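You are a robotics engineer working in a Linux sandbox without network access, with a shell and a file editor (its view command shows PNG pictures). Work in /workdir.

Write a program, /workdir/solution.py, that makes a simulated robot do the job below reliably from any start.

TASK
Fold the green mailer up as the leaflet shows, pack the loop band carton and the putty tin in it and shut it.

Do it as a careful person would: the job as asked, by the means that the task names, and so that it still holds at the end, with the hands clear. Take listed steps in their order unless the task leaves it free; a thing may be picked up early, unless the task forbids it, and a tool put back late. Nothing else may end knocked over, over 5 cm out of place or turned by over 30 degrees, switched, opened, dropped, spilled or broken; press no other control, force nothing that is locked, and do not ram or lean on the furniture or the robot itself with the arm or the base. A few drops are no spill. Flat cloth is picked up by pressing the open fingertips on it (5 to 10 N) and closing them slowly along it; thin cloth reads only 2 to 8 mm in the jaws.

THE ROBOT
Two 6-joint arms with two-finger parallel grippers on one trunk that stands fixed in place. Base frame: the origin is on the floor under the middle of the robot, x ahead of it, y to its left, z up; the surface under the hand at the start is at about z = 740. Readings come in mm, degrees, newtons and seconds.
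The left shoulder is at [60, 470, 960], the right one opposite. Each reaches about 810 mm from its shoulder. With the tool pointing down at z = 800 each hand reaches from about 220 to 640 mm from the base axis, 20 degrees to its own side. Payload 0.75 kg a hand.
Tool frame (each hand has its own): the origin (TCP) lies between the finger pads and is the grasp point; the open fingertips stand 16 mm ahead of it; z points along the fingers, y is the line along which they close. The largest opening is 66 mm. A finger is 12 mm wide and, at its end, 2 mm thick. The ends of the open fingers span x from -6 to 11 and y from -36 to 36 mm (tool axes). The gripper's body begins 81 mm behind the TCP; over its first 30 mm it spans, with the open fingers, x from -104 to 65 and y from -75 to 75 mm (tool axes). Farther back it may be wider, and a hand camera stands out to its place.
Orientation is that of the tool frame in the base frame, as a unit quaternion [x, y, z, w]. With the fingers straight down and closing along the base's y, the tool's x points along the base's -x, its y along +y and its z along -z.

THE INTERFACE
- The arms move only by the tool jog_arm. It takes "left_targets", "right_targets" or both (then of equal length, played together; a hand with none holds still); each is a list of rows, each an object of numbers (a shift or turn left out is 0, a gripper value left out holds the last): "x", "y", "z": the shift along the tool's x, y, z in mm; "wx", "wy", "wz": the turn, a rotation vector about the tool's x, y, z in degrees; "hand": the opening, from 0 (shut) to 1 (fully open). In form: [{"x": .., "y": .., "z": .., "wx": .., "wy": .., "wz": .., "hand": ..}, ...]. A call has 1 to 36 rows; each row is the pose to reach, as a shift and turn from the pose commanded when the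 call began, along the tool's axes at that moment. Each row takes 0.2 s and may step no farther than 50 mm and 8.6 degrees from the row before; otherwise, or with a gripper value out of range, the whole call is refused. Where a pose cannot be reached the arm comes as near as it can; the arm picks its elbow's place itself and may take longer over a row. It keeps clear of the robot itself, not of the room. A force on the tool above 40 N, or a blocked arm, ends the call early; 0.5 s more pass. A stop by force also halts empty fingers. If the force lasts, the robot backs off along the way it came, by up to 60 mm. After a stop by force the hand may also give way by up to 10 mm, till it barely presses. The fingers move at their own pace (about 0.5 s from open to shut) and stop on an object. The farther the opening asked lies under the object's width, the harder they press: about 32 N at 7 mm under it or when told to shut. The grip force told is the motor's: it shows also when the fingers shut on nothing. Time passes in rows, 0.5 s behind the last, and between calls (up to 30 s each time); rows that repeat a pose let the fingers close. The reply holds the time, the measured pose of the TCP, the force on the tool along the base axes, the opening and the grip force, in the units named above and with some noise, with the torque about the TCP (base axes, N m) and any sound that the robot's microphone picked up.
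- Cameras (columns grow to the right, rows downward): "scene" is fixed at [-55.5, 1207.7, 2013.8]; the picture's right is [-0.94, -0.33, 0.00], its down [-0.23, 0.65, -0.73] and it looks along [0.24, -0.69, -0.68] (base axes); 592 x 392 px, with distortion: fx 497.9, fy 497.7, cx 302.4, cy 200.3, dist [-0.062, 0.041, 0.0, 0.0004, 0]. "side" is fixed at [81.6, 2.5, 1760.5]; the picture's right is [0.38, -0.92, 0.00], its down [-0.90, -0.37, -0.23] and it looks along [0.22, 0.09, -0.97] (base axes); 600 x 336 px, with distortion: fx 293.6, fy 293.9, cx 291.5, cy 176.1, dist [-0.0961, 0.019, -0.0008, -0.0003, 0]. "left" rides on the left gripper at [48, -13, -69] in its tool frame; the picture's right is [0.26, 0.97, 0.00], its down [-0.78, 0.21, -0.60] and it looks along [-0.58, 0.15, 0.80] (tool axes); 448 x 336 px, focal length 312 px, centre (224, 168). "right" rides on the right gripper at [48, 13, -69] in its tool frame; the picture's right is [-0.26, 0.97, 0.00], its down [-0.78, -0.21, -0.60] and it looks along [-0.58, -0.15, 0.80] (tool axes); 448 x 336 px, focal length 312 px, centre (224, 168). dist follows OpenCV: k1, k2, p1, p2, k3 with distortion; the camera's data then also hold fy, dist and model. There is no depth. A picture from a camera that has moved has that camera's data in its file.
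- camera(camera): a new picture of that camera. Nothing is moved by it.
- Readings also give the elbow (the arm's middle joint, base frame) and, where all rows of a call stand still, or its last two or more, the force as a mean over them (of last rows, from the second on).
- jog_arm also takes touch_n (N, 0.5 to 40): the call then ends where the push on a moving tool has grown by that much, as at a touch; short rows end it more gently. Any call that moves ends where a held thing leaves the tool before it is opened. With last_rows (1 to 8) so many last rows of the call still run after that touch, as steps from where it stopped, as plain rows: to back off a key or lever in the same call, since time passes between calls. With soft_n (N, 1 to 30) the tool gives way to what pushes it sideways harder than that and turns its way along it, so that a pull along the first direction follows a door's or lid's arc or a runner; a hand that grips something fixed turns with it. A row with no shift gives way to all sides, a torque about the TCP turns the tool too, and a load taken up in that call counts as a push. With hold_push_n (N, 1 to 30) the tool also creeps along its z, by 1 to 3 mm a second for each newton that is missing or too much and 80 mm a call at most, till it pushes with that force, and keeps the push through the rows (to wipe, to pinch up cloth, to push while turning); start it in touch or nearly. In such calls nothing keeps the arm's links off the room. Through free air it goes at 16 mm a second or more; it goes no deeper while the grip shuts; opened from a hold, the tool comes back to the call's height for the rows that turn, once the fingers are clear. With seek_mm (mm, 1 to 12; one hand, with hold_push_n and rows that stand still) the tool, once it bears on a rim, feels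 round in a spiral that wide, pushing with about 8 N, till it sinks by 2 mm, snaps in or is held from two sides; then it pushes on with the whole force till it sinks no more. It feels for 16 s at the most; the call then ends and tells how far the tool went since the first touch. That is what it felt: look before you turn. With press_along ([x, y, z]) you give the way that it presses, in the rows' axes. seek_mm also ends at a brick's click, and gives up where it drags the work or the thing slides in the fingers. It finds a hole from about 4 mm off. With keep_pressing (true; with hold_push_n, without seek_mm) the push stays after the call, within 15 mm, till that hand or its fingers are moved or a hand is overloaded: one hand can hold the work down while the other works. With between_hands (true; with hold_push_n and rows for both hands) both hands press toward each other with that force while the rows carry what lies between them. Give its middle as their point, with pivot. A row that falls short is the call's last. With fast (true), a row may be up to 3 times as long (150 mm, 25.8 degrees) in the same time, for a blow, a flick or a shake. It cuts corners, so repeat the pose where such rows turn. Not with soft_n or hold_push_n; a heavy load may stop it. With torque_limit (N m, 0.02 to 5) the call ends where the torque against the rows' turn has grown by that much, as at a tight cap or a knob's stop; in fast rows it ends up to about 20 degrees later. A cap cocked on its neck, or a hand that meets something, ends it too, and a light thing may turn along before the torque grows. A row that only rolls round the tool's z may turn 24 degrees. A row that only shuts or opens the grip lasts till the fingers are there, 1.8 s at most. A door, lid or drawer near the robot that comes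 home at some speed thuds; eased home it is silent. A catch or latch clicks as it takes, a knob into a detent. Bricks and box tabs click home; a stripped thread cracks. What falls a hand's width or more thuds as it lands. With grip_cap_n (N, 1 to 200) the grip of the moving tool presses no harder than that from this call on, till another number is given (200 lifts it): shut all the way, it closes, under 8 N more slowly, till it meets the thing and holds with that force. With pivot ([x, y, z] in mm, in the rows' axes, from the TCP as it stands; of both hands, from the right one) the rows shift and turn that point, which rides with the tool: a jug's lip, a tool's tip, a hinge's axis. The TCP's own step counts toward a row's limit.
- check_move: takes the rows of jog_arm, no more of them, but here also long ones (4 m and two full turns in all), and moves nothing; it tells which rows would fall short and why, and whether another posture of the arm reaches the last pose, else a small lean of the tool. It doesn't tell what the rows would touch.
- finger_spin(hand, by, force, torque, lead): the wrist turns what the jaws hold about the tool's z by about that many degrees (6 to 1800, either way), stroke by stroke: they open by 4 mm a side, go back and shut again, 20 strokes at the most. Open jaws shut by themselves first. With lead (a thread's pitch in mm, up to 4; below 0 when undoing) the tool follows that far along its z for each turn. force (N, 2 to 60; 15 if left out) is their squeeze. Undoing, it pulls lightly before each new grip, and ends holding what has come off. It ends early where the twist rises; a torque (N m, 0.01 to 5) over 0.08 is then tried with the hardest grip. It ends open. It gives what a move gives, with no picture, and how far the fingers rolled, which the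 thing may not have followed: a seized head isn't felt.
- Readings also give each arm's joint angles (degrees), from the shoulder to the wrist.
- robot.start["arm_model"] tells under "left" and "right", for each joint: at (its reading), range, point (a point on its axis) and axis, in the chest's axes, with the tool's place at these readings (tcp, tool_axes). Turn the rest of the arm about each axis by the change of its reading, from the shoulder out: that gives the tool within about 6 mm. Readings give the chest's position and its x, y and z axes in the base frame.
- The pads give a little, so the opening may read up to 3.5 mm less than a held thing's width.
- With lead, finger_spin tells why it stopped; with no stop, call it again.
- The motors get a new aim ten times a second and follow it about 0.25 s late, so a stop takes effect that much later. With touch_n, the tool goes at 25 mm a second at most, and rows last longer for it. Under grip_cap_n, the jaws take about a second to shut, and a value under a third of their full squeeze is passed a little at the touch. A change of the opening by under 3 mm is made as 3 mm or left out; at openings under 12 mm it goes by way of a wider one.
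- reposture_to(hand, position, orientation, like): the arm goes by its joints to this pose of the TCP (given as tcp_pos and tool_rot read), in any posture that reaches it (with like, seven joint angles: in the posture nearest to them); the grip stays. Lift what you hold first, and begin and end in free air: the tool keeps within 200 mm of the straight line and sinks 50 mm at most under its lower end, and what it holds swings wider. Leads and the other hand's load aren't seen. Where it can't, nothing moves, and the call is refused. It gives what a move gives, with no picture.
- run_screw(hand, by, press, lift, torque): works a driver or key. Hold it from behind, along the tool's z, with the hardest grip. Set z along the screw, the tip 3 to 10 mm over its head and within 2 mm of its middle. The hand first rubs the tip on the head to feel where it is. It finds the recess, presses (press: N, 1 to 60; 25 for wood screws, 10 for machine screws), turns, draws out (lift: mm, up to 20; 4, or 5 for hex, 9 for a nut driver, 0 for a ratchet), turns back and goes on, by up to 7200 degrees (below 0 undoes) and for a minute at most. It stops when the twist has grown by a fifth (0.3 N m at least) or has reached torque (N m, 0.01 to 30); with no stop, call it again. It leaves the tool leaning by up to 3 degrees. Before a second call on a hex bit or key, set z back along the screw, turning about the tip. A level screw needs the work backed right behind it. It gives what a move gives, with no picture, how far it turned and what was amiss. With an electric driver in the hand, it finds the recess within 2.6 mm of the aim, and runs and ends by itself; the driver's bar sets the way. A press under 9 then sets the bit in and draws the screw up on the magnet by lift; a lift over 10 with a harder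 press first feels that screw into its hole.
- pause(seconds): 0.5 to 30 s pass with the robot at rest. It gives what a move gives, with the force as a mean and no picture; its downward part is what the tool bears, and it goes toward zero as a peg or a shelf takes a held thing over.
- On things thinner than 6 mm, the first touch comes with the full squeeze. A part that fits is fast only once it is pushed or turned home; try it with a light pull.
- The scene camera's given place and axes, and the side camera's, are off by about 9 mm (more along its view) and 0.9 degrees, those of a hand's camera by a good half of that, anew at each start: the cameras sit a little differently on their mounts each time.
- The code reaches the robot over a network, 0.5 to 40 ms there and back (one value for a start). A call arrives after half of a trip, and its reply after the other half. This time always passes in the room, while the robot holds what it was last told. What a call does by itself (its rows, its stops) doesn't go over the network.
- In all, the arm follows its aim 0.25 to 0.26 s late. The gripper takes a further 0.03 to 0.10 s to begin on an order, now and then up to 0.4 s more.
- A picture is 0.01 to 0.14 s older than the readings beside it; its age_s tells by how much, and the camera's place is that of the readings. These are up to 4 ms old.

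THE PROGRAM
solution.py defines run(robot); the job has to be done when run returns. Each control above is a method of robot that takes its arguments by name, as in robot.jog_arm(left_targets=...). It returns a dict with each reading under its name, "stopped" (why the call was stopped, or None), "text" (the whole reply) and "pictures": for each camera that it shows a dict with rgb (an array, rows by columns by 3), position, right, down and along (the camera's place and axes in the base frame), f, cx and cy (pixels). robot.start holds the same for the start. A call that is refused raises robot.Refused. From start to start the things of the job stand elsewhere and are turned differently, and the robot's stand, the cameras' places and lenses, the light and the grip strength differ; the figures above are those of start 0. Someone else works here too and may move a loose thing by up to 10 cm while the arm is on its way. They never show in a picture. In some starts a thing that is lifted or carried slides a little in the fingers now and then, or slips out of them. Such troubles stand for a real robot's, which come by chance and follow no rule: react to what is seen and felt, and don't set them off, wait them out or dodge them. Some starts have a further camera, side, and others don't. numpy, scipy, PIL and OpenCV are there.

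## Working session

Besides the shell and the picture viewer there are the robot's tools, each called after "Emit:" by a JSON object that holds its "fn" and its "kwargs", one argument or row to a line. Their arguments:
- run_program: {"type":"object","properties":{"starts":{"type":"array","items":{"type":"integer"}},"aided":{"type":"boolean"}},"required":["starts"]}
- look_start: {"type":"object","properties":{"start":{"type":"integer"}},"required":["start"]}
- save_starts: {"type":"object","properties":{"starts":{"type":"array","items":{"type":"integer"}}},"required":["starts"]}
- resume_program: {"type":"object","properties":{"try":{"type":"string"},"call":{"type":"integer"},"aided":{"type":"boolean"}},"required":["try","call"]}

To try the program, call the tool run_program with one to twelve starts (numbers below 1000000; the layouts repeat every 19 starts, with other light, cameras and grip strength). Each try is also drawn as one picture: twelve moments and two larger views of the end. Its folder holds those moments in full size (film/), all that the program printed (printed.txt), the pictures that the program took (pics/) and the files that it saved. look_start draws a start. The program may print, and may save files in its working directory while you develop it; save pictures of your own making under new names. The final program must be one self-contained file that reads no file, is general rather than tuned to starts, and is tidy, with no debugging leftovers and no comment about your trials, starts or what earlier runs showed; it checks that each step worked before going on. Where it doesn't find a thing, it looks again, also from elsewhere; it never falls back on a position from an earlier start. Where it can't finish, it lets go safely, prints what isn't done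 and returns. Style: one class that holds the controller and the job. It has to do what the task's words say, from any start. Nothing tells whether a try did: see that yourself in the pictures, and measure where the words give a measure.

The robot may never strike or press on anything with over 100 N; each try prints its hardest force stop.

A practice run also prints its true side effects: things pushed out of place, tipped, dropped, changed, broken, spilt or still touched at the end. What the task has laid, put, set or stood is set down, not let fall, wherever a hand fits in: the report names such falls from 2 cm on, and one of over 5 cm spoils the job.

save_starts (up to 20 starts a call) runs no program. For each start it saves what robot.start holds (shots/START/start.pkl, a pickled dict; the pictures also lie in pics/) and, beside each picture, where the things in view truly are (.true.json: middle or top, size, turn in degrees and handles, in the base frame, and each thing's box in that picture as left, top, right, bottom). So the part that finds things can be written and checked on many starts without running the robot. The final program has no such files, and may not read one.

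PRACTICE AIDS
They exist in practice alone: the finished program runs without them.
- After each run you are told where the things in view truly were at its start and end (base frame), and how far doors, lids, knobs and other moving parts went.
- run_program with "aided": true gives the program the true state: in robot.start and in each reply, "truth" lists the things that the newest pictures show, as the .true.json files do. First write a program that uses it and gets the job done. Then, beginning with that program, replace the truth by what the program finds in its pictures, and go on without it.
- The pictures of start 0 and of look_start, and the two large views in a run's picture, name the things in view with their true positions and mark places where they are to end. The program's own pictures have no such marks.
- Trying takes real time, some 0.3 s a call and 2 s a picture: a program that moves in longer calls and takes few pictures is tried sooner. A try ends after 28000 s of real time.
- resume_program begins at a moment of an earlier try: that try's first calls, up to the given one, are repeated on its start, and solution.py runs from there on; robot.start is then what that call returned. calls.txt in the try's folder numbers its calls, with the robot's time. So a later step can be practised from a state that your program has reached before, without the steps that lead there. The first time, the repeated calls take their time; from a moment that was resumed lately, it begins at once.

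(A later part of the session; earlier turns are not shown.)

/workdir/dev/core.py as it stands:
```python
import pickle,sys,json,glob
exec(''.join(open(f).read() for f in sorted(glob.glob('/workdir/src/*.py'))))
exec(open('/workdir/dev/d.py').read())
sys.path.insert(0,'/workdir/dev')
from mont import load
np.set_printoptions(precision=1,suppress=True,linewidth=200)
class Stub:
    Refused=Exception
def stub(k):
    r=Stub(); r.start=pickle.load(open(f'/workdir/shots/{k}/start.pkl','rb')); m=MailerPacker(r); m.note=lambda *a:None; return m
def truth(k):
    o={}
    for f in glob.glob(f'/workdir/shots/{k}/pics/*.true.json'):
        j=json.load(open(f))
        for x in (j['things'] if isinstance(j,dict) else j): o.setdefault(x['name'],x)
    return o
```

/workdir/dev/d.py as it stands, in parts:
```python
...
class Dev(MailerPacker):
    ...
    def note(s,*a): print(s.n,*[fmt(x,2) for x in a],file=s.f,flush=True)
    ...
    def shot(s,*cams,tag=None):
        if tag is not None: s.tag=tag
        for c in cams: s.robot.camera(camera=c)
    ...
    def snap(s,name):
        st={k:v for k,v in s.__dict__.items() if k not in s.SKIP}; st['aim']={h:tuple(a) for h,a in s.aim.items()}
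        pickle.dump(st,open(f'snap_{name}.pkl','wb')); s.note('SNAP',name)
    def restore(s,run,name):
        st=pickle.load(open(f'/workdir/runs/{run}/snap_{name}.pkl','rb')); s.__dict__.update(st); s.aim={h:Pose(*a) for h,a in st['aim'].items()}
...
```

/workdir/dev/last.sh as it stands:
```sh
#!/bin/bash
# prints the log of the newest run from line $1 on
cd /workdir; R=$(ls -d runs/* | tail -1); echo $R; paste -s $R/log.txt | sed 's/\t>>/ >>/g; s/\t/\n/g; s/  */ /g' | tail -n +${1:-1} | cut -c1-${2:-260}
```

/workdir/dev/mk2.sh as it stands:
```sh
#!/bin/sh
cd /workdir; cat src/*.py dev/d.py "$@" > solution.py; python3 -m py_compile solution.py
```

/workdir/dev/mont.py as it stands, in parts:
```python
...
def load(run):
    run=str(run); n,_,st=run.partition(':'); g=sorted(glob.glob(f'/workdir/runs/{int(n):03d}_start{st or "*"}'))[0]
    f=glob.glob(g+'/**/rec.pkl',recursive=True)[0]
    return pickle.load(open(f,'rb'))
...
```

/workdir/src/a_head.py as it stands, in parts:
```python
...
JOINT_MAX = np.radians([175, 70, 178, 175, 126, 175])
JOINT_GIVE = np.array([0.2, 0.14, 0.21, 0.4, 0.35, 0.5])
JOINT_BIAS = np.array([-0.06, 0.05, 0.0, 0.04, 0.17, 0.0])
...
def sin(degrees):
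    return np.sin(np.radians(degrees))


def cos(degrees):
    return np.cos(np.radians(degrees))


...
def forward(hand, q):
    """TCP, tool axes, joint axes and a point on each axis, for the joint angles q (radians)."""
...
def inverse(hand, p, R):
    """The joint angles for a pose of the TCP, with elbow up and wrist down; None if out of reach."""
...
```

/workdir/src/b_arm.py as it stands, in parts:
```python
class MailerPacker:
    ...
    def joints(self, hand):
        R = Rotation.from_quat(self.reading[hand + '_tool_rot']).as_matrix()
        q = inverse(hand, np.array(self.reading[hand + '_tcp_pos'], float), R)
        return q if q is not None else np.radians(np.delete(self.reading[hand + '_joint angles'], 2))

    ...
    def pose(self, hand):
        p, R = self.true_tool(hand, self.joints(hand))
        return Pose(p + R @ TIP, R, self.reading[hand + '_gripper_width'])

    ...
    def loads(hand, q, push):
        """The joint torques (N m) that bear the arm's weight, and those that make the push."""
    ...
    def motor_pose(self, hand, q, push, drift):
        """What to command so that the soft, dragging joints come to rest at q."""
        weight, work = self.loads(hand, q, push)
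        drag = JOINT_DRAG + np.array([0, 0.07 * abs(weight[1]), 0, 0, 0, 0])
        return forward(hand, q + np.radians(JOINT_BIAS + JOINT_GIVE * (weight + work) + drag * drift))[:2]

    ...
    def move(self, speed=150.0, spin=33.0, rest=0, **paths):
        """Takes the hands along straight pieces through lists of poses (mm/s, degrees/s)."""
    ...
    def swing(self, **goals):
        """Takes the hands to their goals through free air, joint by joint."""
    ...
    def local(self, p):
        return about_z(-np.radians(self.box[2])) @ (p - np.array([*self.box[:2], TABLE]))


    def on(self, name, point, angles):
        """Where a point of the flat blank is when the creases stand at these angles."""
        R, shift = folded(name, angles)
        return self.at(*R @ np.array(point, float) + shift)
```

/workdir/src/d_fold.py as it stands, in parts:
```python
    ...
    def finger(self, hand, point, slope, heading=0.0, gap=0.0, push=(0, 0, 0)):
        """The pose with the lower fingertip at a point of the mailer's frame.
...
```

View /workdir/dev/a.png

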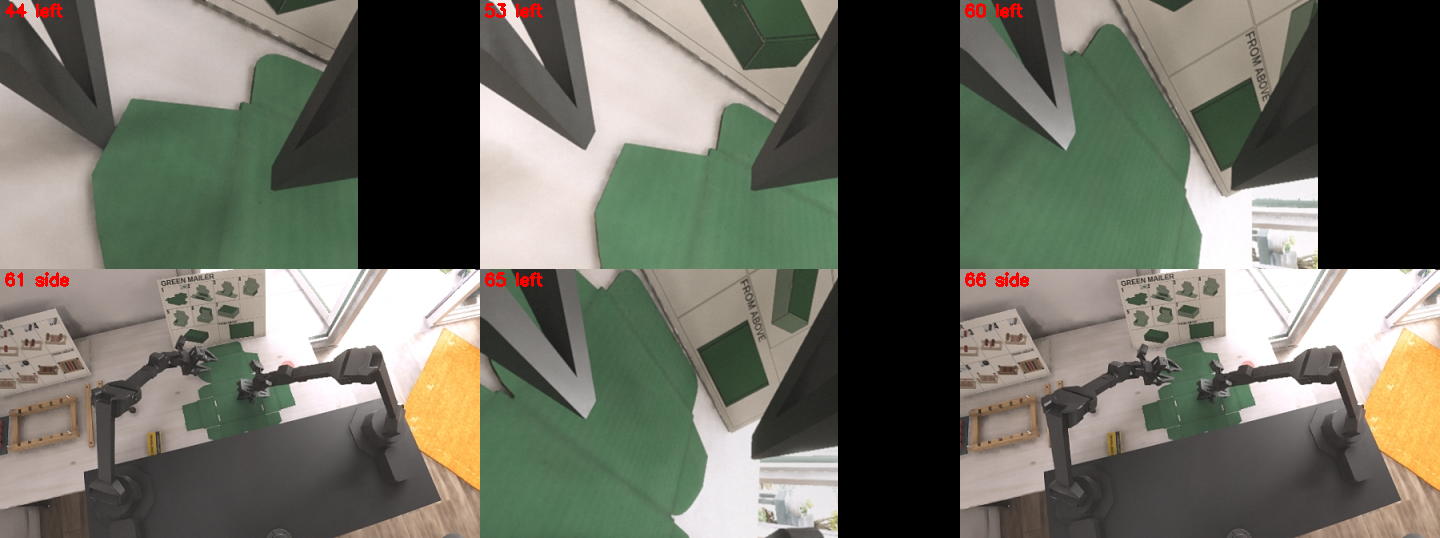

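```bash
cd /workdir && cat > dev/tq.py <<'E'
import sys; exec(open('/workdir/dev/core.py').read())
def table(run,hand,lo,hi):
    rec=load(run); m=stub(16); prev=None
    for r in rec:
        if r['kind']!='jog_arm' or not lo<=r['n']<=hi: continue
        m.reading=r['reply']; q=m.joints(hand); qc=inverse(hand,*r['cmd'][hand]); w,_=m.loads(hand,q,[0,0,0])
        tau=(np.degrees(qc-q)-JOINT_BIAS)/JOINT_GIVE-w
        p,R,ax,pts=forward(hand,q); F=np.array(r['reply'][hand+'_ft_force']); T=np.array(r['reply'][hand+'_wrist_torque'])
        rep=-(1e-3*np.cross(ax,p-pts)@F+ax@T)
        _,work=m.loads(hand,q,r['aim'][hand][3])
        np.set_printoptions(precision=2)
        print(r['n'],'tau',tau,'rep',rep,'want',work,'dq',0 if prev is None else np.degrees(q-prev).round(1)); prev=q
if __name__=='__main__': table(sys.argv[1],sys.argv[2],int(sys.argv[3]),int(sys.argv[4]))
E
python3 dev/tq.py 22 left 40 59 | sed 's/  */ /g'
```

```text
40 tau [ 0.49 7.03 -0.38 0.47 -1.81 -0.05] rep [-0.85 -1.06 -4.15 0.28 -3.25 0.07] want [0. 0. 0. 0. 0. 0.] dq 0
41 tau [ 0.5 6.42 2.82 0.48 -1.17 -0.26] rep [ 0.11 1.86 0.59 -0.09 -0.41 -0.03] want [0. 0. 0. 0. 0. 0.] dq [ 0. 3.2 0.5 0.6 -3.7 -1.2]
42 tau [ 0.59 7.75 1.74 0.2 -0.31 -0.12] rep [-0.11 3.37 1.2 -0.16 -0.54 -0.03] want [ 0. 1.14 0.59 -0.11 0.03 -0. ] dq [-0. 0.7 0.3 0.2 -1. -0.3]
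43 tau [ 0.59 7.75 1.74 0.2 -0.31 -0.12] rep [ 0.57 3.38 1.08 0.22 -0.47 0.02] want [ 0. 1.14 0.59 -0.11 0.03 -0. ] dq [0. 0. 0. 0. 0. 0.]
45 tau [ 5.98 5.86 0.3 2.03 -1.72 -1.24] rep [ 0.84 -1.23 -5.5 0.92 -3.92 -0.07] want [ 5.25 -0.25 -1.7 1.78 -1.02 0.04] dq [-0. 0.1 -0.2 0. 0.1 0.6]
46 tau [ 4.94 -8.27 -0.42 1.85 -0.78 -0.87] rep [ 2.37 -1.33 3.3 0.45 3.17 0. ] want [ 5.26 -1.14 -2.15 1.85 -0.99 0.04] dq [-0.4 -0.4 1. 1.3 -1.1 -1.3]
47 tau [ 5.22 -10.23 2.3 2.03 -1.98 -1.01] rep [ 2.34 -1.72 2.97 0.44 3.04 0.01] want [ 5.25 -0.73 -1.92 1.8 -0.91 0.04] dq [-0.5 -0.5 0.8 1.7 -0.5 -1.6]
48 tau [ 4.93 -10.67 2.93 2.57 -1.57 -1.29] rep [ 2.9 -1.01 3.52 0.47 3.21 0.01] want [ 5.2 -0.07 -1.54 1.67 -0.77 0.04] dq [-0.7 -1.2 1.9 2.9 -1.5 -2.7]
49 tau [ 5.29 -9.54 2.4 1.89 -1.04 -0.27] rep [ 2.92 -1.7 3.38 0.42 3.32 0.04] want [ 5.11 0.61 -1.13 1.51 -0.61 0.04] dq [-0.8 -1.2 2. 3.5 -1.3 -3.4]
50 tau [ 1.03 -6.99 2.8 0.28 -0.22 -0.27] rep [ 1.88 0.01 4.38 -0.25 3.35 -0.02] want [ 4.93 1.27 -0.73 1.31 -0.47 0.03] dq [ 0.1 -1.3 1.6 4. -1.2 -3. ]
51 tau [-0.03 -8.58 5.39 0.29 -0.56 -0.77] rep [ 1.74 -0.99 3.59 -0.27 3.28 -0.08] want [0. 0. 0. 0. 0. 0.] dq [-2.8 -2.8 3.6 0.2 0.1 -2.5]
52 tau [ 0.07 -8.52 5.2 0.21 -0.74 -0.94] rep [ 1.21 -1.02 3.32 -0.33 3.03 -0.03] want [0. 0. 0. 0. 0. 0.] dq [-0. -0. 0. 0. 0.1 0.1]
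54 tau [ 0.07 -8.01 4.83 0.2 -0.73 -0.94] rep [ 1.56 -1.34 2.87 -0.12 2.86 -0.04] want [0. 0. 0. 0. 0. 0.] dq [ 0. -0.1 0.1 0. -0. -0. ]
55 tau [-0.05 -7.94 4.84 0.22 -0.72 -1. ] rep [ 1.48 -0.5 3.28 -0.24 2.82 -0.04] want [0. 0. 0. 0. 0. 0.] dq [ 0. -0. -0. -0. -0. 0.]
56 tau [ 6.95 7.36 -2.38 1.14 0.74 -0.05] rep [-0.03 1.01 -2.51 1.16 -1.54 0.05] want [0. 0. 0. 0. 0. 0.] dq [ -8.5 6. 9.7 50.8 3. -49.9]
57 tau [-0.36 -8.66 1.24 0.43 -1.02 -0.21] rep [-0.4 -4.08 -2.27 0.81 0.49 -0.05] want [0. 0. 0. 0. 0. 0.] dq [ 2.1 -0.9 -0.9 -0.7 0.2 2.4]
58 tau [ 0.9 -6.55 -1.21 -0.74 -1.19 1.15] rep [ 0.99 -3.52 -0.74 0.47 1.19 0.08] want [0. 0. 0. 0. 0. 0.] dq [ 2.4 -1. -0.5 0.8 -1.6 1.9]
59 tau [ 1.52 5.35 -1.3 -0.4 -1.67 1.18] rep [-1.65 1.14 -2.13 0.69 -2.28 0.03] want [0. 0. 0. 0. 0. 0.] dq [ 2.7 0.4 -2. 0.2 -1.6 2.7]
```

```bash
cd /workdir && cat > dev/e14.py <<'E'
def main(d):
    d.restore('012_start16','cal'); d.loud=True
    for hand,spot,slope,head in (('left',(-20,0,4),52,10),):
        base=d.finger(hand,spot,slope,head)
    base=d.finger('left',(150,230,0),70,0)
    def O(x,y,z): return base._replace(p=base.p+d.way(x,y,z))
    d.swing(left=O(0,0,40)); d.move(left=O(0,0,6),speed=60)
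    for z in (2,-2,-6,-10,-14,-18,-22,-26):
        if not d.move(left=O(0,0,z),speed=15,rest=2): return
        if d.reading['left_ft_force'][2]>24: break
    for way in ((0,-1),(0,1),(1,0),(-1,0)):
        for s in (5,10,15,20,10,0):
            if not d.move(left=O(way[0]*s,way[1]*s,z),speed=15,rest=2): return
    for zz in np.arange(z+4,10,4): d.move(left=O(0,0,zz),speed=15,rest=2)
E
sh dev/mk2.sh dev/e14.py
```

```text
(no output)
```

Emit:
{"fn": "resume_program", "kwargs": {
  "try": "012_start16",
  "call": 39,
  "aided": true
}}

```text
start 16: the program ran to its end; ended at 66 s after 7 calls; force stops 1, the hardest at 40 N; side effects: none; picture: runs/023_start16/film.png
truly, at the start (base frame, mm): green mailer middle [311.0, -11.0, 741.0], turned -88.0 degrees; loop band carton middle [234.0, 358.0, 749.0], turned -5.0 degrees; green mailer inside top [315.0, -11.0, 743.0], turned -88.0 degrees; putty tin middle [430.0, -255.0, 749.0], turned 87.0 degrees; green mailer right outer wall middle [314.0, -141.0, 741.0], turned to 0.0 degrees (shut 90.0, open 0.0); green mailer right back ear middle [406.0, -131.0, 741.0], turned to 0.0 degrees (shut 90.0, open 0.0); green mailer right wall top middle [315.0, -176.0, 741.0], turned to 0.0 degrees (shut 90.0, open 0.0); green mailer back wall middle [404.0, -8.0, 741.0], turned to -0.0 degrees (shut 90.0, open 0.0); green mailer right inner wall middle [316.0, -210.0, 741.0], turned to 0.0 degrees (shut 90.0, open 0.0); green mailer right front ear middle [222.0, -136.0, 741.0], turned to -0.0 degrees (shut 90.0, open 0.0); green mailer front wall middle [218.0, -13.0, 741.0], turned to 0.0 degrees (shut 90.0, open 0.0); green mailer left outer wall middle [307.0, 119.0, 741.0], turned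 to 0.0 degrees (shut 90.0, open 0.0); green mailer left wall top middle [306.0, 154.0, 741.0], turned to 0.0 degrees (shut 90.0, open 0.0); green mailer left back ear middle [399.0, 114.0, 741.0], turned to 0.0 degrees (shut 90.0, open 0.0); green mailer left inner wall middle [305.0, 188.0, 741.0], turned to 0.0 degrees (shut 90.0, open 0.0); green mailer right lid wing middle [499.0, -116.0, 741.0], turned to 0.0 degrees (shut 90.0, open 0.0)
truly, at the end (base frame, mm): green mailer middle [311.0, -11.0, 741.0], turned -88.0 degrees; loop band carton middle [234.0, 358.0, 749.0], turned -5.0 degrees; green mailer inside top [315.0, -11.0, 743.0], turned -88.0 degrees; putty tin middle [430.0, -255.0, 749.0], turned 87.0 degrees; green mailer left lid wing middle [493.0, 105.0, 741.0], turned to 0.0 degrees (shut 90.0, open 0.0); green mailer left back ear middle [399.0, 114.0, 741.0], turned to 0.0 degrees (shut 90.0, open 0.0); green mailer left inner wall middle [305.0, 188.0, 741.0], turned to 0.0 degrees (shut 90.0, open 0.0); green mailer left wall top middle [306.0, 154.0, 741.0], turned to 0.0 degrees (shut 90.0, open 0.0); green mailer left outer wall middle [307.0, 119.0, 741.0], turned to 0.0 degrees (shut 90.0, open 0.0); thumb nut middle [460.0, 425.0, 747.0], turned 180.0 degrees; thumb nut middle [400.0, 425.0, 747.0], turned 180.0 degrees; green mailer lid middle [495.0, -6.0, 741.0], turned to -0.0 degrees (shut 90.0, open 0.0); green mailer back wall middle [404.0, -8.0, 741.0], turned to -0.0 degrees (shut 90.0, open 0.0); thumb nut middle [460.0, 485.0, 747.0], turned 180.0 degrees; green mailer tuck flap middle [583.0, -3.0, 741.0], turned to -0.0 degrees (shut 90.0, open 0.0); thumb nut middle [400.0, 485.0, 747.0], turned 180.0 degrees
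truly, parts that move: green mailer right outer wall turns from 90 (shut) to 0 (open) degrees: 0 at the start, 0 to 0 on the way, 0 at the end; green mailer right back ear turns from 90 (shut) to 0 (open) degrees: 0 at the start, 0 to 0 on the way, 0 at the end; green mailer right wall top turns from 90 (shut) to 0 (open) degrees: 0 at the start, 0 to 0 on the way, 0 at the end; green mailer back wall turns from 90 (shut) to 0 (open) degrees: -0 at the start, -0 to -0 on the way, -0 at the end; green mailer right inner wall turns from 90 (shut) to 0 (open) degrees: 0 at the start, 0 to 0 on the way, 0 at the end; green mailer right front ear turns from 90 (shut) to 0 (open) degrees: -0 at the start, -0 to -0 on the way, -0 at the end; green mailer front wall turns from 90 (shut) to 0 (open) degrees: 0 at the start, 0 to 0 on the way, 0 at the end; green mailer left outer wall turns from 90 (shut) to 0 (open) degrees: 0 at the start, 0 to 0 on the way, 0 at the end
```

```bash
cd /workdir && bash dev/last.sh | sed 's/@.*//'
```

```text
runs/023_start16
40 l 150,230,40 e -0.1,0.3,1.1 F -9,4,4 g0 
41 l 150,230,6 e 0.7,-0.7,0.7 F -4,2,4 g0 
42 l 150,230,2 e -0.7,-0.0,0.5 F -5,3,3 g0 
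43 l 150,230,-2 e -0.5,-0.0,3.0 F -14,8,12 g0 
44 l 150,230,-6 e 0.3,-0.4,6.7 F -11,8,23 g0 
45 l 150,230,-10 e 0.7,-0.7,10.6 F -21,12,27 g0 
46 l 150,225,-10 e 2.6,2.7,12.7 F 0,-0,0 g0 stopped in row 3 (left hand): the force on the tool passed i 
```

```bash
cd /workdir && cat > dev/e14.py <<'E'
def main(d):
    d.restore('012_start16','cal'); d.loud=True
    for slope,head in ((75,0),(45,0)):
        base=d.finger('left',(150,230,0),slope,head)
        def O(x,y,z,push=(0,0,0)): return base._replace(p=base.p+d.way(x,y,z),push=d.way(*push))
        d.swing(left=O(0,0,40)); d.move(left=O(0,0,6),speed=60); d.move(left=O(0,0,1),speed=15,rest=2)
        for F in (4,8,12,16): d.move(left=O(0,0,1,(0,0,-F)),rest=2)
        for way in ((0,-1),(0,1),(1,0),(-1,0)):
            d.note(way)
            for s in (4,8,12,16,8,0):
                if not d.move(left=O(0,0,1,(way[0]*s,way[1]*s,-16)),rest=2): return
        d.move(left=[O(0,0,1),O(0,0,1),O(0,0,30)])
E
sh dev/mk2.sh dev/e14.py
```

```text
(no output)
```

Emit:
{"fn": "resume_program", "kwargs": {
  "try": "012_start16",
  "call": 39,
  "aided": true
}}

```text
start 16: the program ran to its end; ended at 130 s after 64 calls; force stops 0; side effects: none; picture: runs/024_start16/film.png
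truly, at the start (base frame, mm): green mailer middle [311.0, -11.0, 741.0], turned -88.0 degrees; loop band carton middle [234.0, 358.0, 749.0], turned -5.0 degrees; green mailer inside top [315.0, -11.0, 743.0], turned -88.0 degrees; putty tin middle [430.0, -255.0, 749.0], turned 87.0 degrees; green mailer right outer wall middle [314.0, -141.0, 741.0], turned to 0.0 degrees (shut 90.0, open 0.0); green mailer right back ear middle [406.0, -131.0, 741.0], turned to 0.0 degrees (shut 90.0, open 0.0); green mailer right wall top middle [315.0, -176.0, 741.0], turned to 0.0 degrees (shut 90.0, open 0.0); green mailer back wall middle [404.0, -8.0, 741.0], turned to -0.0 degrees (shut 90.0, open 0.0); green mailer right inner wall middle [316.0, -210.0, 741.0], turned to 0.0 degrees (shut 90.0, open 0.0); green mailer right front ear middle [222.0, -136.0, 741.0], turned to -0.0 degrees (shut 90.0, open 0.0); green mailer front wall middle [218.0, -13.0, 741.0], turned to 0.0 degrees (shut 90.0, open 0.0); green mailer left outer wall middle [307.0, 119.0, 741.0], turned to 0.0 degrees (shut 90.0, open 0.0); green mailer left wall top middle [306.0, 154.0, 741.0], turned to 0.0 degrees (shut 90.0, open 0.0); green mailer left back ear middle [399.0, 114.0, 741.0], turned to 0.0 degrees (shut 90.0, open 0.0); green mailer left inner wall middle [305.0, 188.0, 741.0], turned to 0.0 degrees (shut 90.0, open 0.0); green mailer right lid wing middle [499.0, -116.0, 741.0], turned to 0.0 degrees (shut 90.0, open 0.0)
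truly, at the end (base frame, mm): green mailer middle [311.0, -11.0, 741.0], turned -88.0 degrees; loop band carton middle [234.0, 358.0, 749.0], turned -5.0 degrees; green mailer inside top [315.0, -11.0, 743.0], turned -88.0 degrees; putty tin middle [430.0, -255.0, 749.0], turned 87.0 degrees; green mailer left lid wing middle [493.0, 105.0, 741.0], turned to 0.0 degrees (shut 90.0, open 0.0); green mailer left back ear middle [399.0, 114.0, 741.0], turned to 0.0 degrees (shut 90.0, open 0.0); green mailer left inner wall middle [305.0, 188.0, 741.0], turned to 0.0 degrees (shut 90.0, open 0.0); green mailer left wall top middle [306.0, 154.0, 741.0], turned to 0.0 degrees (shut 90.0, open 0.0); thumb nut middle [460.0, 425.0, 747.0], turned 180.0 degrees; green mailer left outer wall middle [307.0, 119.0, 741.0], turned to 0.0 degrees (shut 90.0, open 0.0); thumb nut middle [400.0, 425.0, 747.0], turned 180.0 degrees; green mailer lid middle [495.0, -6.0, 741.0], turned to -0.0 degrees (shut 90.0, open 0.0); thumb nut middle [460.0, 485.0, 747.0], turned 180.0 degrees; green mailer back wall middle [404.0, -8.0, 741.0], turned to -0.0 degrees (shut 90.0, open 0.0); thumb nut middle [400.0, 485.0, 747.0], turned 180.0 degrees; green mailer tuck flap middle [583.0, -3.0, 741.0], turned to -0.0 degrees (shut 90.0, open 0.0)
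truly, parts that move: green mailer right outer wall turns from 90 (shut) to 0 (open) degrees: 0 at the start, 0 to 0 on the way, 0 at the end; green mailer right back ear turns from 90 (shut) to 0 (open) degrees: 0 at the start, 0 to 0 on the way, 0 at the end; green mailer right wall top turns from 90 (shut) to 0 (open) degrees: 0 at the start, 0 to 0 on the way, 0 at the end; green mailer back wall turns from 90 (shut) to 0 (open) degrees: -0 at the start, -0 to -0 on the way, -0 at the end; green mailer right inner wall turns from 90 (shut) to 0 (open) degrees: 0 at the start, 0 to 0 on the way, 0 at the end; green mailer right front ear turns from 90 (shut) to 0 (open) degrees: -0 at the start, -0 to -0 on the way, -0 at the end; green mailer front wall turns from 90 (shut) to 0 (open) degrees: 0 at the start, 0 to 0 on the way, 0 at the end; green mailer left outer wall turns from 90 (shut) to 0 (open) degrees: 0 at the start, 0 to 0 on the way, 0 at the end
```

```bash
cd /workdir && bash dev/last.sh | sed 's/g0 *@.*//; s/l 150,230,//' | paste -sd'|' | fold -w 250
```

```text
runs/024_start16|40 40 e 0.1,-0.1,1.5 F -8,5,4 |41 6 e -0.1,-1.7,1.4 F 0,-0,4 |42 1 e -0.8,-1.5,1.1 F -1,1,3 |43 1 e -0.5,-1.5,-0.1 F -2,2,10 |44 1 e -0.5,-1.4,-0.2 F 2,-0,13 |45 1 e -0.5,-1.5,-0.2 F -1,1,15 |46 1 e -0.4,-1.5,-0.2 F 2,-0,18 |46 0,-1|
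47 1 e -0.5,-1.5,-0.2 F -4,4,16 |48 1 e -0.5,-1.5,-0.2 F -2,4,16 |49 1 e -0.5,-1.4,-0.2 F -3,6,15 |50 1 e -0.6,-1.5,-0.1 F -7,9,16 |51 1 e -0.5,-1.5,-0.2 F -2,4,17 |52 1 e -0.5,-1.5,-0.2 F 1,-1,16 |52 0,1|53 1 e -0.4,-1.4,-0.2 F -3,-0,17 |54 1 e -0.4
,-1.4,-0.3 F 2,-4,18 |55 1 e -0.4,-1.5,-0.2 F -3,-3,16 |56 1 e -0.4,-1.4,-0.3 F 6,-7,16 |57 1 e -0.4,-1.5,-0.2 F 2,-4,15 |58 1 e -0.4,-1.5,-0.2 F -1,0,16 |58 1,0|59 1 e -0.4,-1.5,-0.2 F -8,3,15 |60 1 e -0.4,-1.5,-0.3 F -13,4,15 |61 1 e -0.3,-1.7,-0.3
 F -14,6,17 |62 1 e -0.2,-1.6,-0.3 F -16,5,15 |63 1 e -0.2,-1.5,-0.3 F -3,2,18 |64 1 e -0.4,-1.5,-0.2 F 2,-1,16 |64 -1,0|65 1 e -0.5,-1.4,-0.2 F 6,-3,15 |66 1 e -0.5,-1.4,-0.1 F 4,-1,16 |67 1 e -0.5,-1.3,-0.1 F 11,-4,16 |68 1 e -0.6,-1.2,-0.0 F 9,-4,
14 |69 1 e -0.6,-1.3,-0.1 F 6,-2,15 |70 1 e -0.5,-1.4,-0.2 F 1,0,16 |71 30 e -0.1,-0.9,0.7 F 2,-2,-7 |72 40 e 2.1,0.1,0.5 F 2,-1,3 |73 6 e -1.0,0.3,0.0 F -8,2,6 |74 1 e -0.6,0.6,0.6 F -8,2,6 |75 1 e 0.1,0.3,0.6 F -6,3,10 |76 1 e 0.1,0.3,0.5 F -6,4,13
 |77 1 e 0.1,0.3,0.5 F -7,1,14 |78 1 e 0.2,0.4,0.4 F -10,2,20 |78 0,-1|79 1 e 0.2,0.4,0.4 F -5,4,18 |80 1 e 0.2,0.4,0.4 F -9,5,20 |81 1 e 0.2,0.4,0.4 F -9,8,19 |82 1 e 0.1,0.3,0.5 F -10,6,16 |83 1 e 0.2,0.3,0.5 F -6,5,17 |84 1 e 0.2,0.3,0.4 F -2,3,18
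 |84 0,1|85 1 e 0.2,0.3,0.4 F -1,2,15 |86 1 e 0.2,0.4,0.4 F -7,2,18 |87 1 e 0.3,0.3,0.3 F -2,0,18 |88 1 e 0.3,0.3,0.3 F -1,-2,19 |89 1 e 0.3,0.3,0.4 F -6,2,19 |90 1 e 0.3,0.4,0.4 F -4,2,18 |90 1,0|91 1 e 0.3,0.3,0.4 F -11,5,18 |92 1 e 0.3,0.2,0.3 F -
17,5,19 |93 1 e 0.5,0.1,0.3 F -15,7,19 |94 1 e 2.0,0.1,0.3 F -20,6,17 |95 1 e 2.1,0.1,0.3 F -12,4,16 |96 1 e 2.0,0.2,0.4 F -5,-1,15 |96 -1,0|97 1 e 1.9,0.2,0.4 F 6,0,14 |98 1 e 1.8,0.2,0.5 F 6,-1,15 |99 1 e 1.8,0.3,0.5 F 12,-3,13 |100 1 e 1.7,0.3,0.6
 F 6,-4,17 |101 1 e 1.8,0.3,0.5 F 3,-2,13 |102 1 e 1.9,0.2,0.3 F -6,2,16 |103 30 e 2.4,0.0,1.9 F 9,-2,-8 
```

```bash
cd /workdir && cat > dev/tq2.py <<'E'
exec(open('/workdir/dev/core.py').read())
np.set_printoptions(precision=2)
m=stub(16); hand='left'; groups=[]
rec=load(24)
for lo,hi in((43,70),(75,102)):
    g=[]
    for r in rec:
        if r['kind']=='jog_arm' and lo<=r['n']<=hi:
            m.reading=r['reply']; q=m.joints(hand); qc=inverse(hand,*r['cmd'][hand]); p,R,ax,pts=forward(hand,q)
            J=np.hstack([1e-3*np.cross(ax,p-pts),ax])
            g.append((np.degrees(qc-q),J,np.array(r['reply'][hand+'_ft_force']),np.array(r['reply'][hand+'_wrist_torque']),np.degrees(q)))
    groups.append(g)
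for g in groups:
    dq=np.array([a[0] for a in g]); F=np.array([a[2] for a in g]); T=np.array([a[3] for a in g]); q=np.array([a[4] for a in g])
    print('dq std',dq.std(0),'q std',q.std(0),'T std',T.std(0))
    J=g[0][1]
    tau=-(F@J[:,:3].T)
    for i in range(6):
        A=np.column_stack([tau[:,i],np.ones(len(g))]); k=np.linalg.lstsq(np.column_stack([dq[:,i],np.ones(len(g))]),tau[:,i],rcond=None)[0]
        print(i,'give %.2f'%(1/k[0]),'res %.2f of %.2f'%(np.std(tau[:,i]-k[0]*dq[:,i]),np.std(tau[:,i])))
    print(np.linalg.svd(F-F.mean(0))[1:])
E
python3 dev/tq2.py; python3 - <<'E'
import sys; sys.path.insert(0,'/workdir/dev')
from mont import load
r=load(24)[10]; print(r['reply']['text'][:900])
E
```

```text
dq std [0.63 0.28 0.52 0.29 0.49 0.25] q std [0.06 0.04 0.07 0.21 0.09 0.24] T std [0.08 0.22 0.09]
0 give 0.68 res 0.41 of 1.02
1 give 0.22 res 0.92 of 1.56
2 give 0.20 res 1.17 of 2.83
3 give 0.91 res 0.25 of 0.41
4 give 0.42 res 0.62 of 1.32
5 give -8163845209452501.00 res 0.00 of 0.00
(array([37.32, 11.21,  8.15]), array([[ 0.9 , -0.43, -0.01],
       [ 0.42,  0.88, -0.24],
       [ 0.11,  0.21,  0.97]]))
dq std [0.63 0.23 0.47 0.64 0.43 0.27] q std [0.06 0.06 0.13 0.34 0.14 0.27] T std [0.18 0.13 0.17]
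0 give 1.06 res 0.77 of 0.97
1 give 0.18 res 0.56 of 1.40
2 give 0.19 res 1.03 of 2.63
3 give 0.80 res 0.29 of 0.86
4 give 0.69 res 0.61 of 0.87
5 give -3987874330395704.00 res 0.00 of 0.00
(array([39.78, 11.91,  8.69]), array([[ 0.93, -0.33, -0.16],
       [ 0.11, -0.16,  0.98],
       [-0.35, -0.93, -0.11]]))
t: 69.8
left_tcp_pos: [462.0, 229.2, 759.1]
left_tool_rot: [-0.035, 0.987, -0.156, -0.014]
left_ft_force: [-7.0, 8.8, 15.9]
left_mean force: [-6.37, 7.52, 16.17]
left_wrist_torque: [0.16, -0.15, -0.1]
left_gripper_width: 0.0
left_finger_force: 25.3
left_joint angles: [23.9, 37.7, 0.0, 97.2, 25.9, 41.5, 8.9]
left_elbow: [271.1, 376.9, 1160.9]
right_tcp_pos: [342.4, -400.7, 996.6]
right_tool_rot: [-0.002, 1.0, 0.0, 0.002]
right_ft_force: [6.7, 1.9, 1.2]
right_mean force: [5.9, 1.43, -0.25]
right_wrist_torque: [-0.02, -0.09, 0.02]
right_gripper_width: 65.9
right_finger_force: 0.0
right_joint angles: [13.8, -11.5, 0.0, 114.9, -0.1, 76.5, 13.6]
right_elbow: [58.1, -470.1, 1265.9]
left joints allow a turn about the tool's z of: [180.0, -160.0]
chest position: [-0.2, -0.1, 960.0]
chest axes: [[1.0, 0.0, 0.0003], [0.0, 1.0, 0.0], [-0.0003, 0.0, 1.0]]
```

```bash
cd /workdir
python3 - <<'E'
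s=open('/workdir/src/a_head.py').read()
s=s.replace("JOINT_GIVE = np.array([0.2, 0.14, 0.21, 0.4, 0.35, 0.5])","JOINT_SAG = np.array([0.0, 0.14, 0.21, 0.4, 0.35, 0.5])\nJOINT_GIVE = np.array([0.72, 0.18, 0.21, 0.8, 0.45, 0.8])")
open('/workdir/src/a_head.py','w').write(s)
s=open('/workdir/src/b_arm.py').read()
s=s.replace("JOINT_BIAS + JOINT_GIVE * (weight + work) + drag * drift","JOINT_BIAS + JOINT_SAG * weight + JOINT_GIVE * work + drag * drift")
open('/workdir/src/b_arm.py','w').write(s)
E
cat > dev/h.py <<'E'
def hold(d,hand,u,v,F=10,slope=52,heading=10,**other):
    a=d.finger(hand,(u,v,30),slope,heading)
    d.move(**{hand:[a,d.finger(hand,(u,v,10),slope,heading)]},**other)
    d.move(**{hand:[d.finger(hand,(u,v,4),slope,heading),d.finger(hand,(u,v,4),slope,heading,push=(0,0,-F))]},speed=25,rest=1)
def unhold(d,hand,up=25):
    a=d.aim[hand]; p=d.pose(hand).p
    a=a._replace(p=np.append(p[:2],a.p[2]),push=(0,0,a.push[2]))
    d.drift[hand]*=0; d.aim[hand]=a
    b=a._replace(push=(0,0,0))
    d.move(**{hand:[a,b,b,b._replace(p=a.p+up*Z)]},speed=80)
def sync(d): d.box=d.tbox.copy()
E
cat > dev/e15.py <<'E'
def main(d):
    d.restore('012_start16','cal'); d.loud=True; d.shot('side')
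    for e,de,N,top in ((75,-.5,7,40),(90,0,7,40)):
        def L(th,r,e,F,w=0,gap=66,dn=0):
            return d.finger('left',(198,87.2+r*cos(th),r*sin(th)+w+1.5*(1-cos(th))),e,0,gap,(0,-F*cos(th),-F*sin(th)-dn))
        r0=57.5; d.tag=f'{e} {N}'
        d.swing(left=L(0,r0,e,0,40),right=d.finger('right',(198,-50,50),52,20))
        d.move(left=L(0,r0,e,0,8),right=d.finger('right',(198,-50,12),52,20),speed=60)
        d.move(left=L(0,r0,e,0,1),right=d.finger('right',(198,-50,4),52,20),speed=20)
        d.move(left=L(0,r0,e,0,1,dn=3),right=d.finger('right',(198,-50,4),52,20,push=(0,0,-12)),speed=20,rest=1)
        H=d.finger('right',(198,-46,4),52,20,push=(0,6,-12))
        d.move(right=H,speed=5,rest=2)
        d.shot('left')
        d.move(left=[L(0,r0,e,N,1,dn=2)]*2)
        for t in (3,10,20,30,40):
            b=d.angles.get('LLW',0); d.move(left=L(t,r0,e+t*de,N),speed=40)
            if d.angles.get('LLW',0)<b-1: break
        d.move(left=L(t,r0,e+t*de,0),right=H._replace(push=(0,0,-12)),rest=1)
        d.move(left=L(t,80,e+t*de,0),speed=40)
        unhold(d,'right')
        d.shot('left'); sync(d)
        if d.angles['LLW']>6: break
    d.snap('wing')
    hold(d,'right',25,0)
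    def P(u,v,w,e=32,gap=66,h=0): return d.finger('left',(u,v,w),e,h,gap)
    d.move(left=[P(190,160,20,50),P(190,155,2.5,40),P(190,128,2.5,32)],speed=60)
    d.move(left=[P(190,122,15)],speed=40)
    d.move(left=[P(185,100,25)],speed=40)
    d.move(left=[P(180,75,30)],speed=40)
    d.shot('left','side')
    d.move(left=[P(150,75,35)],speed=40)
    d.move(left=[P(135,75,45)],speed=40)
    d.move(left=[P(120,75,55)],speed=40)
    d.shot('left','side')
    d.snap('lid')
E
sh dev/mk2.sh dev/h.py dev/e15.py
```

```text
(no output)
```

Emit:
{"fn": "resume_program", "kwargs": {
  "try": "012_start16",
  "call": 39,
  "aided": true
}}

```text
start 16: the program ran to its end; ended at 101 s after 45 calls; force stops 0; side effects: pack box is still touched; pack box left dust is still touched; picture: runs/025_start16/film.png
truly, at the start (base frame, mm): green mailer middle [311.0, -11.0, 741.0], turned -88.0 degrees; loop band carton middle [234.0, 358.0, 749.0], turned -5.0 degrees; green mailer inside top [315.0, -11.0, 743.0], turned -88.0 degrees; putty tin middle [430.0, -255.0, 749.0], turned 87.0 degrees; green mailer right outer wall middle [314.0, -141.0, 741.0], turned to 0.0 degrees (shut 90.0, open 0.0); green mailer right back ear middle [406.0, -131.0, 741.0], turned to 0.0 degrees (shut 90.0, open 0.0); green mailer right wall top middle [315.0, -176.0, 741.0], turned to 0.0 degrees (shut 90.0, open 0.0); green mailer back wall middle [404.0, -8.0, 741.0], turned to -0.0 degrees (shut 90.0, open 0.0); green mailer right inner wall middle [316.0, -210.0, 741.0], turned to 0.0 degrees (shut 90.0, open 0.0); green mailer right front ear middle [222.0, -136.0, 741.0], turned to -0.0 degrees (shut 90.0, open 0.0); green mailer front wall middle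 [218.0, -13.0, 741.0], turned to 0.0 degrees (shut 90.0, open 0.0); green mailer left outer wall middle [307.0, 119.0, 741.0], turned to 0.0 degrees (shut 90.0, open 0.0); green mailer left wall top middle [306.0, 154.0, 741.0], turned to 0.0 degrees (shut 90.0, open 0.0); green mailer left back ear middle [399.0, 114.0, 741.0], turned to 0.0 degrees (shut 90.0, open 0.0); green mailer left inner wall middle [305.0, 188.0, 741.0], turned to 0.0 degrees (shut 90.0, open 0.0); green mailer right lid wing middle [499.0, -116.0, 741.0], turned to 0.0 degrees (shut 90.0, open 0.0)
truly, at the end (base frame, mm): green mailer middle [313.0, -8.0, 741.0], turned -89.0 degrees; loop band carton middle [234.0, 358.0, 749.0], turned -5.0 degrees; green mailer inside top [317.0, -8.0, 743.0], turned -89.0 degrees; putty tin middle [430.0, -255.0, 749.0], turned 87.0 degrees; green mailer left lid wing middle [455.0, 103.0, 833.0], turned to 27.4 degrees (shut 90.0, open 0.0); green mailer back wall middle [399.0, -6.0, 762.0], turned to 39.6 degrees (shut 90.0, open 0.0); green mailer lid middle [464.0, -5.0, 825.0], turned to 6.4 degrees (shut 90.0, open 0.0); green mailer left back ear middle [395.0, 116.0, 761.0], turned to 0.0 degrees (shut 90.0, open 0.0); green mailer front wall middle [220.0, -9.0, 742.0], turned to 0.1 degrees (shut 90.0, open 0.0); green mailer right outer wall middle [315.0, -138.0, 742.0], turned to 0.1 degrees (shut 90.0, open 0.0); green mailer right back ear middle [400.0, -128.0, 761.0], turned to 0.1 degrees (shut 90.0, open 0.0); green mailer tuck flap middle [525.0, -4.0, 888.0], turned to 0.1 degrees (shut 90.0, open 0.0); green mailer left outer wall middle [310.0, 122.0, 741.0], turned to 0.0 degrees (shut 90.0, open 0.0); green mailer right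 wall top middle [316.0, -172.0, 742.0], turned to -0.0 degrees (shut 90.0, open 0.0); green mailer right front ear middle [223.0, -132.0, 742.0], turned to 0.0 degrees (shut 90.0, open 0.0); green mailer right lid wing middle [467.0, -115.0, 825.0], turned to 0.1 degrees (shut 90.0, open 0.0)
truly, parts that move: green mailer right outer wall turns from 90 (shut) to 0 (open) degrees: 0 at the start, 0 to 0.1 on the way, 0.1 at the end; green mailer right back ear turns from 90 (shut) to 0 (open) degrees: 0 at the start, 0 to 0.1 on the way, 0.1 at the end; green mailer right wall top turns from 90 (shut) to 0 (open) degrees: 0 at the start, 0 to 0 on the way, -0 at the end; green mailer back wall turns from 90 (shut) to 0 (open) degrees: -0 at the start, -0 to 39.6 on the way, 39.6 at the end; green mailer right inner wall turns from 90 (shut) to 0 (open) degrees: 0 at the start, 0 to 0 on the way, 0 at the end; green mailer right front ear turns from 90 (shut) to 0 (open) degrees: -0 at the start, -0 to -0 on the way, 0 at the end; green mailer front wall turns from 90 (shut) to 0 (open) degrees: 0 at the start, 0 to 0.1 on the way, 0.1 at the end; green mailer left outer wall turns from 90 (shut) to 0 (open) degrees: 0 at the start, 0 to 0.1 on the way, 0 at the end
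```

```bash
cd /workdir && bash dev/last.sh; python3 dev/mont.py 25 cam=left c=4 s=0.8
```

```text
runs/025_start16
40 cam side @311,-11,741 y2 t0
41 75 7 l 198,113,49 e 0.2,-1.9,1.3 F -13,9,3 g66 | r 198,-50,50 e -0.4,-0.5,0.2 F -10,-6,4 g0 @311,-11,741 y2 t0
42 75 7 l 198,113,17 e -0.0,-1.5,0.7 F -1,1,4 g66 | r 198,-50,12 e 0.7,-0.3,0.6 F -8,-5,6 g0 @311,-11,741 y2 t0
43 75 7 l 198,113,10 e 0.2,-1.9,1.7 F 2,-2,4 g66 | r 198,-50,4 e 0.7,-0.3,0.2 F -9,-6,6 g0 @311,-11,741 y2 t0
44 75 7 l 198,113,10 e -0.1,-1.4,-0.0 F -2,1,6 g66 | r 198,-50,4 e 1.1,-0.3,-0.9 F -12,-9,17 g0 @311,-11,742 y2 t0
45 75 7 r 198,-46,4 e 1.9,-1.8,-0.6 F -8,-12,15 g0 @311,-9,742 y2 t0
46 cam left 75 7 @311,-9,742 y2 t0
47 75 7 l 198,113,10 e -0.2,-1.5,0.2 F -9,12,7 g66 @311,-8,742 y2 t0
48 75 7 l 198,113,12 e -0.2,-1.6,-1.8 F 20,-7,-7 g66 @311,-8,742 y2 t0
49 75 7 l 198,113,21 e -0.0,-1.2,-3.9 F 18,-6,-7 g66 @311,-8,742 y2 t0 LLW:5.7
50 75 7 l 198,111,34 e -0.2,0.1,-4.9 F 18,-5,-8 g66 @311,-8,742 y2 t0 LLW:14.9
51 75 7 l 198,108,45 e -11.8,-16.4,-2.4 F 16,-10,-5 g66 @311,-8,742 y2 t0 LLW:3.7
52 75 7 l 198,108,45 e 2.9,-0.0,0.7 F 11,-6,-7 g66 | r 198,-46,4 e 1.8,-0.7,-0.4 F -7,-6,16 g0 @311,-8,742 y2 t0 LLW:3.7
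53 75 7 l 198,128,57 e 1.9,-0.3,0.8 F 15,-8,-6 g66 @311,-8,742 y2 t0 LLW:3.7
54 75 7 r 200,-47,29 e 0.5,0.0,0.0 F 11,8,-9 g0 @311,-8,741 y2 t0 LLW:3.7
55 cam left 75 7 @311,-8,741 y2 t0 LLW:3.7
56 90 7 l 198,112,40 e 0.2,-0.2,0.2 F -15,12,2 g66 | r 198,-50,50 e 0.6,0.2,-0.9 F 13,8,-8 g0 @311,-8,741 y2 t0 LLW:3.7
57 90 7 l 198,112,8 e -0.3,0.1,-1.8 F 6,-5,1 g66 | r 198,-50,12 e 0.8,-0.0,0.2 F -9,-6,5 g0 @311,-8,741 y2 t0 LLW:3.7
58 90 7 l 198,112,1 e -0.1,-0.2,2.6 F -8,6,6 g66 | r 198,-50,4 e 1.4,-0.3,1.2 F -7,-5,6 g0 @311,-8,742 y2 t0 LLW:3.7
59 90 7 l 198,112,1 e 0.2,-0.4,2.3 F -5,4,11 g66 | r 198,-50,4 e 1.7,-0.1,-0.8 F -1,-1,13 g0 @311,-8,742 y2 t0 LLW:3.7
60 90 7 r 198,-46,4 e 2.3,-3.7,-1.0 F -9,-14,17 g0 @311,-8,742 y2 t0 LLW:3.7
61 cam left 90 7 @311,-8,742 y2 t0 LLW:3.7
62 90 7 l 198,112,1 e 0.0,-0.8,2.2 F -15,19,7 g66 @311,-8,742 y2 t0 LLW:3.6
63 90 7 l 198,112,3 e -0.0,-0.8,0.9 F 14,-5,-3 g66 @311,-8,742 y2 t0 LLW:4.2
64 90 7 l 198,111,10 e -0.2,-0.6,-3.1 F 2,4,-8 g66 @311,-8,742 y2 t0 LLW:7.6
65 90 7 l 198,108,20 e -0.4,0.0,-2.2 F 3,3,-8 g66 @311,-8,742 y2 t0 LLW:18.9
66 90 7 l 198,104,29 e -0.2,1.7,-4.6 F -1,7,-6 g66 @311,-8,742 y2 t0 LLW:26.9
67 90 7 l 198,98,37 e -0.3,1.6,-3.4 F -16,20,2 g66 @311,-8,742 y2 t0 LLW:38.9
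68 90 7 l 198,98,37 e -0.5,1.6,-3.3 F -13,12,-1 g66 | r 198,-46,4 e 2.3,-2.8,-0.6 F -11,-9,17 g0 @311,-8,742 y2 t0 LLW:14.3
69 90 7 l 198,115,52 e 2.0,0.4,-0.3 F 20,-17,-3 g66 @311,-8,742 y2 t0 LLW:14.3
70 90 7 r 200,-49,29 e 0.1,0.6,-1.0 F 12,8,-10 g0 @312,-8,742 y2 t0 LLW:14.3
71 cam left 90 7 @312,-8,742 y2 t0 LLW:14.3
71 SNAP wing
72 90 7 r 25,-0,10 e -0.0,1.9,1.7 F -1,-1,5 g0 @312,-8,742 y2 t0 LLW:14.3
73 90 7 r 25,-0,4 e -0.5,0.3,-0.6 F -4,-7,16 g0 @312,-8,741 y2 t0 LLW:14.3
74 90 7 l 190,111,30 e 1.3,2.2,0.4 F -9,6,7 g66 @312,-8,741 y2 t0 LLW:14.3
75 90 7 l 190,105,43 e 1.2,2.1,-1.6 F 0,1,-8 g66 @312,-8,741 y2 t0 BW:0.9 LLW:21.5
76 90 7 l 185,83,53 e 6.0,6.9,-2.7 F 0,3,-8 g66 @312,-8,741 y2 t0 BW:5.7 L:2.1 LLW:27.7
77 90 7 l 180,58,58 e 11.2,12.2,-1.9 F -10,10,3 g66 @313,-8,741 y1 t0 BW:11.5 L:5.3 LLW:28.3
78 cam left 90 7 @313,-8,741 y1 t0 BW:11.5 L:5.3 LLW:28.3
79 cam side 90 7 @313,-8,741 y1 t0 BW:11.5 L:5.3 LLW:28.3
80 90 7 l 150,58,63 e 14.7,13.1,-1.9 F 15,-4,-12 g66 @313,-8,741 y1 t0 BW:18 L:7.4 LLW:28.6
81 90 7 l 135,58,73 e 17.8,13.9,-1.3 F 16,-3,-10 g66 @313,-8,741 y1 t0 BW:27.1 L:7.3 LLW:28.6
82 90 7 l 120,58,83 e 18.6,13.8,0.8 F 16,-3,-7 g66 @313,-8,741 y1 t0 BW:39.5 L:6.4 LLW:27.4
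83 cam left 90 7 @313,-8,741 y1 t0 BW:39.5 L:6.4 LLW:27.4
84 cam side 90 7 @313,-8,741 y1 t0 BW:39.6 L:6.4 LLW:27.4
84 SNAP lid
(538, 1432, 3)
```

```bash
cd /workdir
cat > dev/e16.py <<'E'
def main(d):
    d.restore('025_start16','lid'); d.loud=True
    def P(th,gap=66,u=156,v=92,w=0,e=32): return d.finger('left',d.local(d.on('lid',(u,v,w),{'back':th,'lid':6})),e,0,gap)
    d.move(left=[P(40,40),P(55,20),P(70,10),P(80,5)],speed=50,rest=5)
    d.move(left=[P(60,5),P(40,5),P(25,5,v=100),P(15,5,v=170)],speed=50,rest=2)
    d.shot('side','left')
    def N(th,v=82,e=38,w=-2): return d.finger('left',d.local(d.on('back',(125,v,w),{'back':th})),e,0,0)
    a=d.angles['BW']
    d.move(left=[N(a-12,170),N(a-12)],speed=80)
    for t in (40,60,80,100,115): d.move(left=[N(t-10),N(t)],speed=60)
    d.shot('left','side')
    unhold(d,'right',10); d.move(right=d.finger('right',(0,-200,60),52,10))
    for t in (130,150,160): d.move(left=[N(t-10),N(t)],speed=60)
    d.shot('left','side','scene')
    d.reading=d.robot.pause(seconds=15)
    d.move(left=[N(t) for t in range(150,60,-10)]+[N(70,170)],speed=60)
    d.shot('left','side','scene')
    d.snap('back')
E
sh dev/mk2.sh dev/h.py dev/e16.py
```

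```text
(no output)
```

Emit:
{"fn": "resume_program", "kwargs": {
  "try": "025_start16",
  "call": 84,
  "aided": true
}}

```text
start 16: the program ran to its end; ended at 140 s after 25 calls; force stops 0; side effects: pack box left dust is still touched; picture: runs/026_start16/film.png
truly, at the start (base frame, mm): green mailer middle [311.0, -11.0, 741.0], turned -88.0 degrees; loop band carton middle [234.0, 358.0, 749.0], turned -5.0 degrees; green mailer inside top [315.0, -11.0, 743.0], turned -88.0 degrees; putty tin middle [430.0, -255.0, 749.0], turned 87.0 degrees; green mailer right outer wall middle [314.0, -141.0, 741.0], turned to 0.0 degrees (shut 90.0, open 0.0); green mailer right back ear middle [406.0, -131.0, 741.0], turned to 0.0 degrees (shut 90.0, open 0.0); green mailer right wall top middle [315.0, -176.0, 741.0], turned to 0.0 degrees (shut 90.0, open 0.0); green mailer back wall middle [404.0, -8.0, 741.0], turned to -0.0 degrees (shut 90.0, open 0.0); green mailer right inner wall middle [316.0, -210.0, 741.0], turned to 0.0 degrees (shut 90.0, open 0.0); green mailer right front ear middle [222.0, -136.0, 741.0], turned to -0.0 degrees (shut 90.0, open 0.0); green mailer front wall middle [218.0, -13.0, 741.0], turned to 0.0 degrees (shut 90.0, open 0.0); green mailer left outer wall middle [307.0, 119.0, 741.0], turned to 0.0 degrees (shut 90.0, open 0.0); green mailer left wall top middle [306.0, 154.0, 741.0], turned to 0.0 degrees (shut 90.0, open 0.0); green mailer left back ear middle [399.0, 114.0, 741.0], turned to 0.0 degrees (shut 90.0, open 0.0); green mailer left inner wall middle [305.0, 188.0, 741.0], turned to 0.0 degrees (shut 90.0, open 0.0); green mailer right lid wing middle [499.0, -116.0, 741.0], turned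 to 0.0 degrees (shut 90.0, open 0.0)
truly, at the end (base frame, mm): green mailer middle [286.0, 24.0, 754.0], turned -69.0 degrees; loop band carton middle [234.0, 358.0, 749.0], turned -5.0 degrees; green mailer inside top [290.0, 25.0, 756.0], turned -69.0 degrees; putty tin middle [443.0, -255.0, 750.0], turned 82.0 degrees; green mailer left lid wing middle [410.0, 179.0, 824.0], turned to 28.8 degrees (shut 90.0, open 0.0); green mailer left back ear middle [325.0, 167.0, 783.0], turned to 0.0 degrees (shut 90.0, open 0.0); green mailer lid middle [449.0, 80.0, 803.0], turned to -21.1 degrees (shut 90.0, open 0.0); green mailer right inner wall middle [356.0, -162.0, 742.0], turned to 0.9 degrees (shut 90.0, open 0.0); green mailer right wall top middle [344.0, -130.0, 742.0], turned to 1.2 degrees (shut 90.0, open 0.0); green mailer back wall middle [369.0, 53.0, 772.0], turned to 33.9 degrees (shut 90.0, open 0.0); green mailer right front ear middle [244.0, -123.0, 744.0], turned to 1.6 degrees (shut 90.0, open 0.0); green mailer right outer wall middle [332.0, -98.0, 743.0], turned to 3.0 degrees (shut 90.0, open 0.0); green mailer tuck flap middle [530.0, 109.0, 822.0], turned to 0.1 degrees (shut 90.0, open 0.0); green mailer left outer wall middle [240.0, 145.0, 766.0], turned to -2.1 degrees (shut 90.0, open 0.0); green mailer left wall top middle [228.0, 177.0, 768.0], turned to -0.7 degrees (shut 90.0, open 0.0); green mailer left inner wall middle [216.0, 209.0, 769.0], turned to -0.5 degrees (shut 90.0, open 0.0)
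truly, parts that move: green mailer right outer wall turns from 90 (shut) to 0 (open) degrees: 0 at the start, 0 to 3.1 on the way, 3 at the end; green mailer right back ear turns from 90 (shut) to 0 (open) degrees: 0 at the start, 0 to 0.2 on the way, 0.2 at the end; green mailer right wall top turns from 90 (shut) to 0 (open) degrees: 0 at the start, 0 to 1.2 on the way, 1.2 at the end; green mailer back wall turns from 90 (shut) to 0 (open) degrees: -0 at the start, -0 to 71.2 on the way, 33.9 at the end; green mailer right inner wall turns from 90 (shut) to 0 (open) degrees: 0 at the start, 0 to 0.9 on the way, 0.9 at the end; green mailer right front ear turns from 90 (shut) to 0 (open) degrees: -0 at the start, -0 to 2.3 on the way, 1.6 at the end; green mailer front wall turns from 90 (shut) to 0 (open) degrees: 0 at the start, 0 to 0.4 on the way, 0.3 at the end; green mailer left outer wall turns from 90 (shut) to 0 (open) degrees: 0 at the start, -2.1 to 1.2 on the way, -2.1 at the end
```

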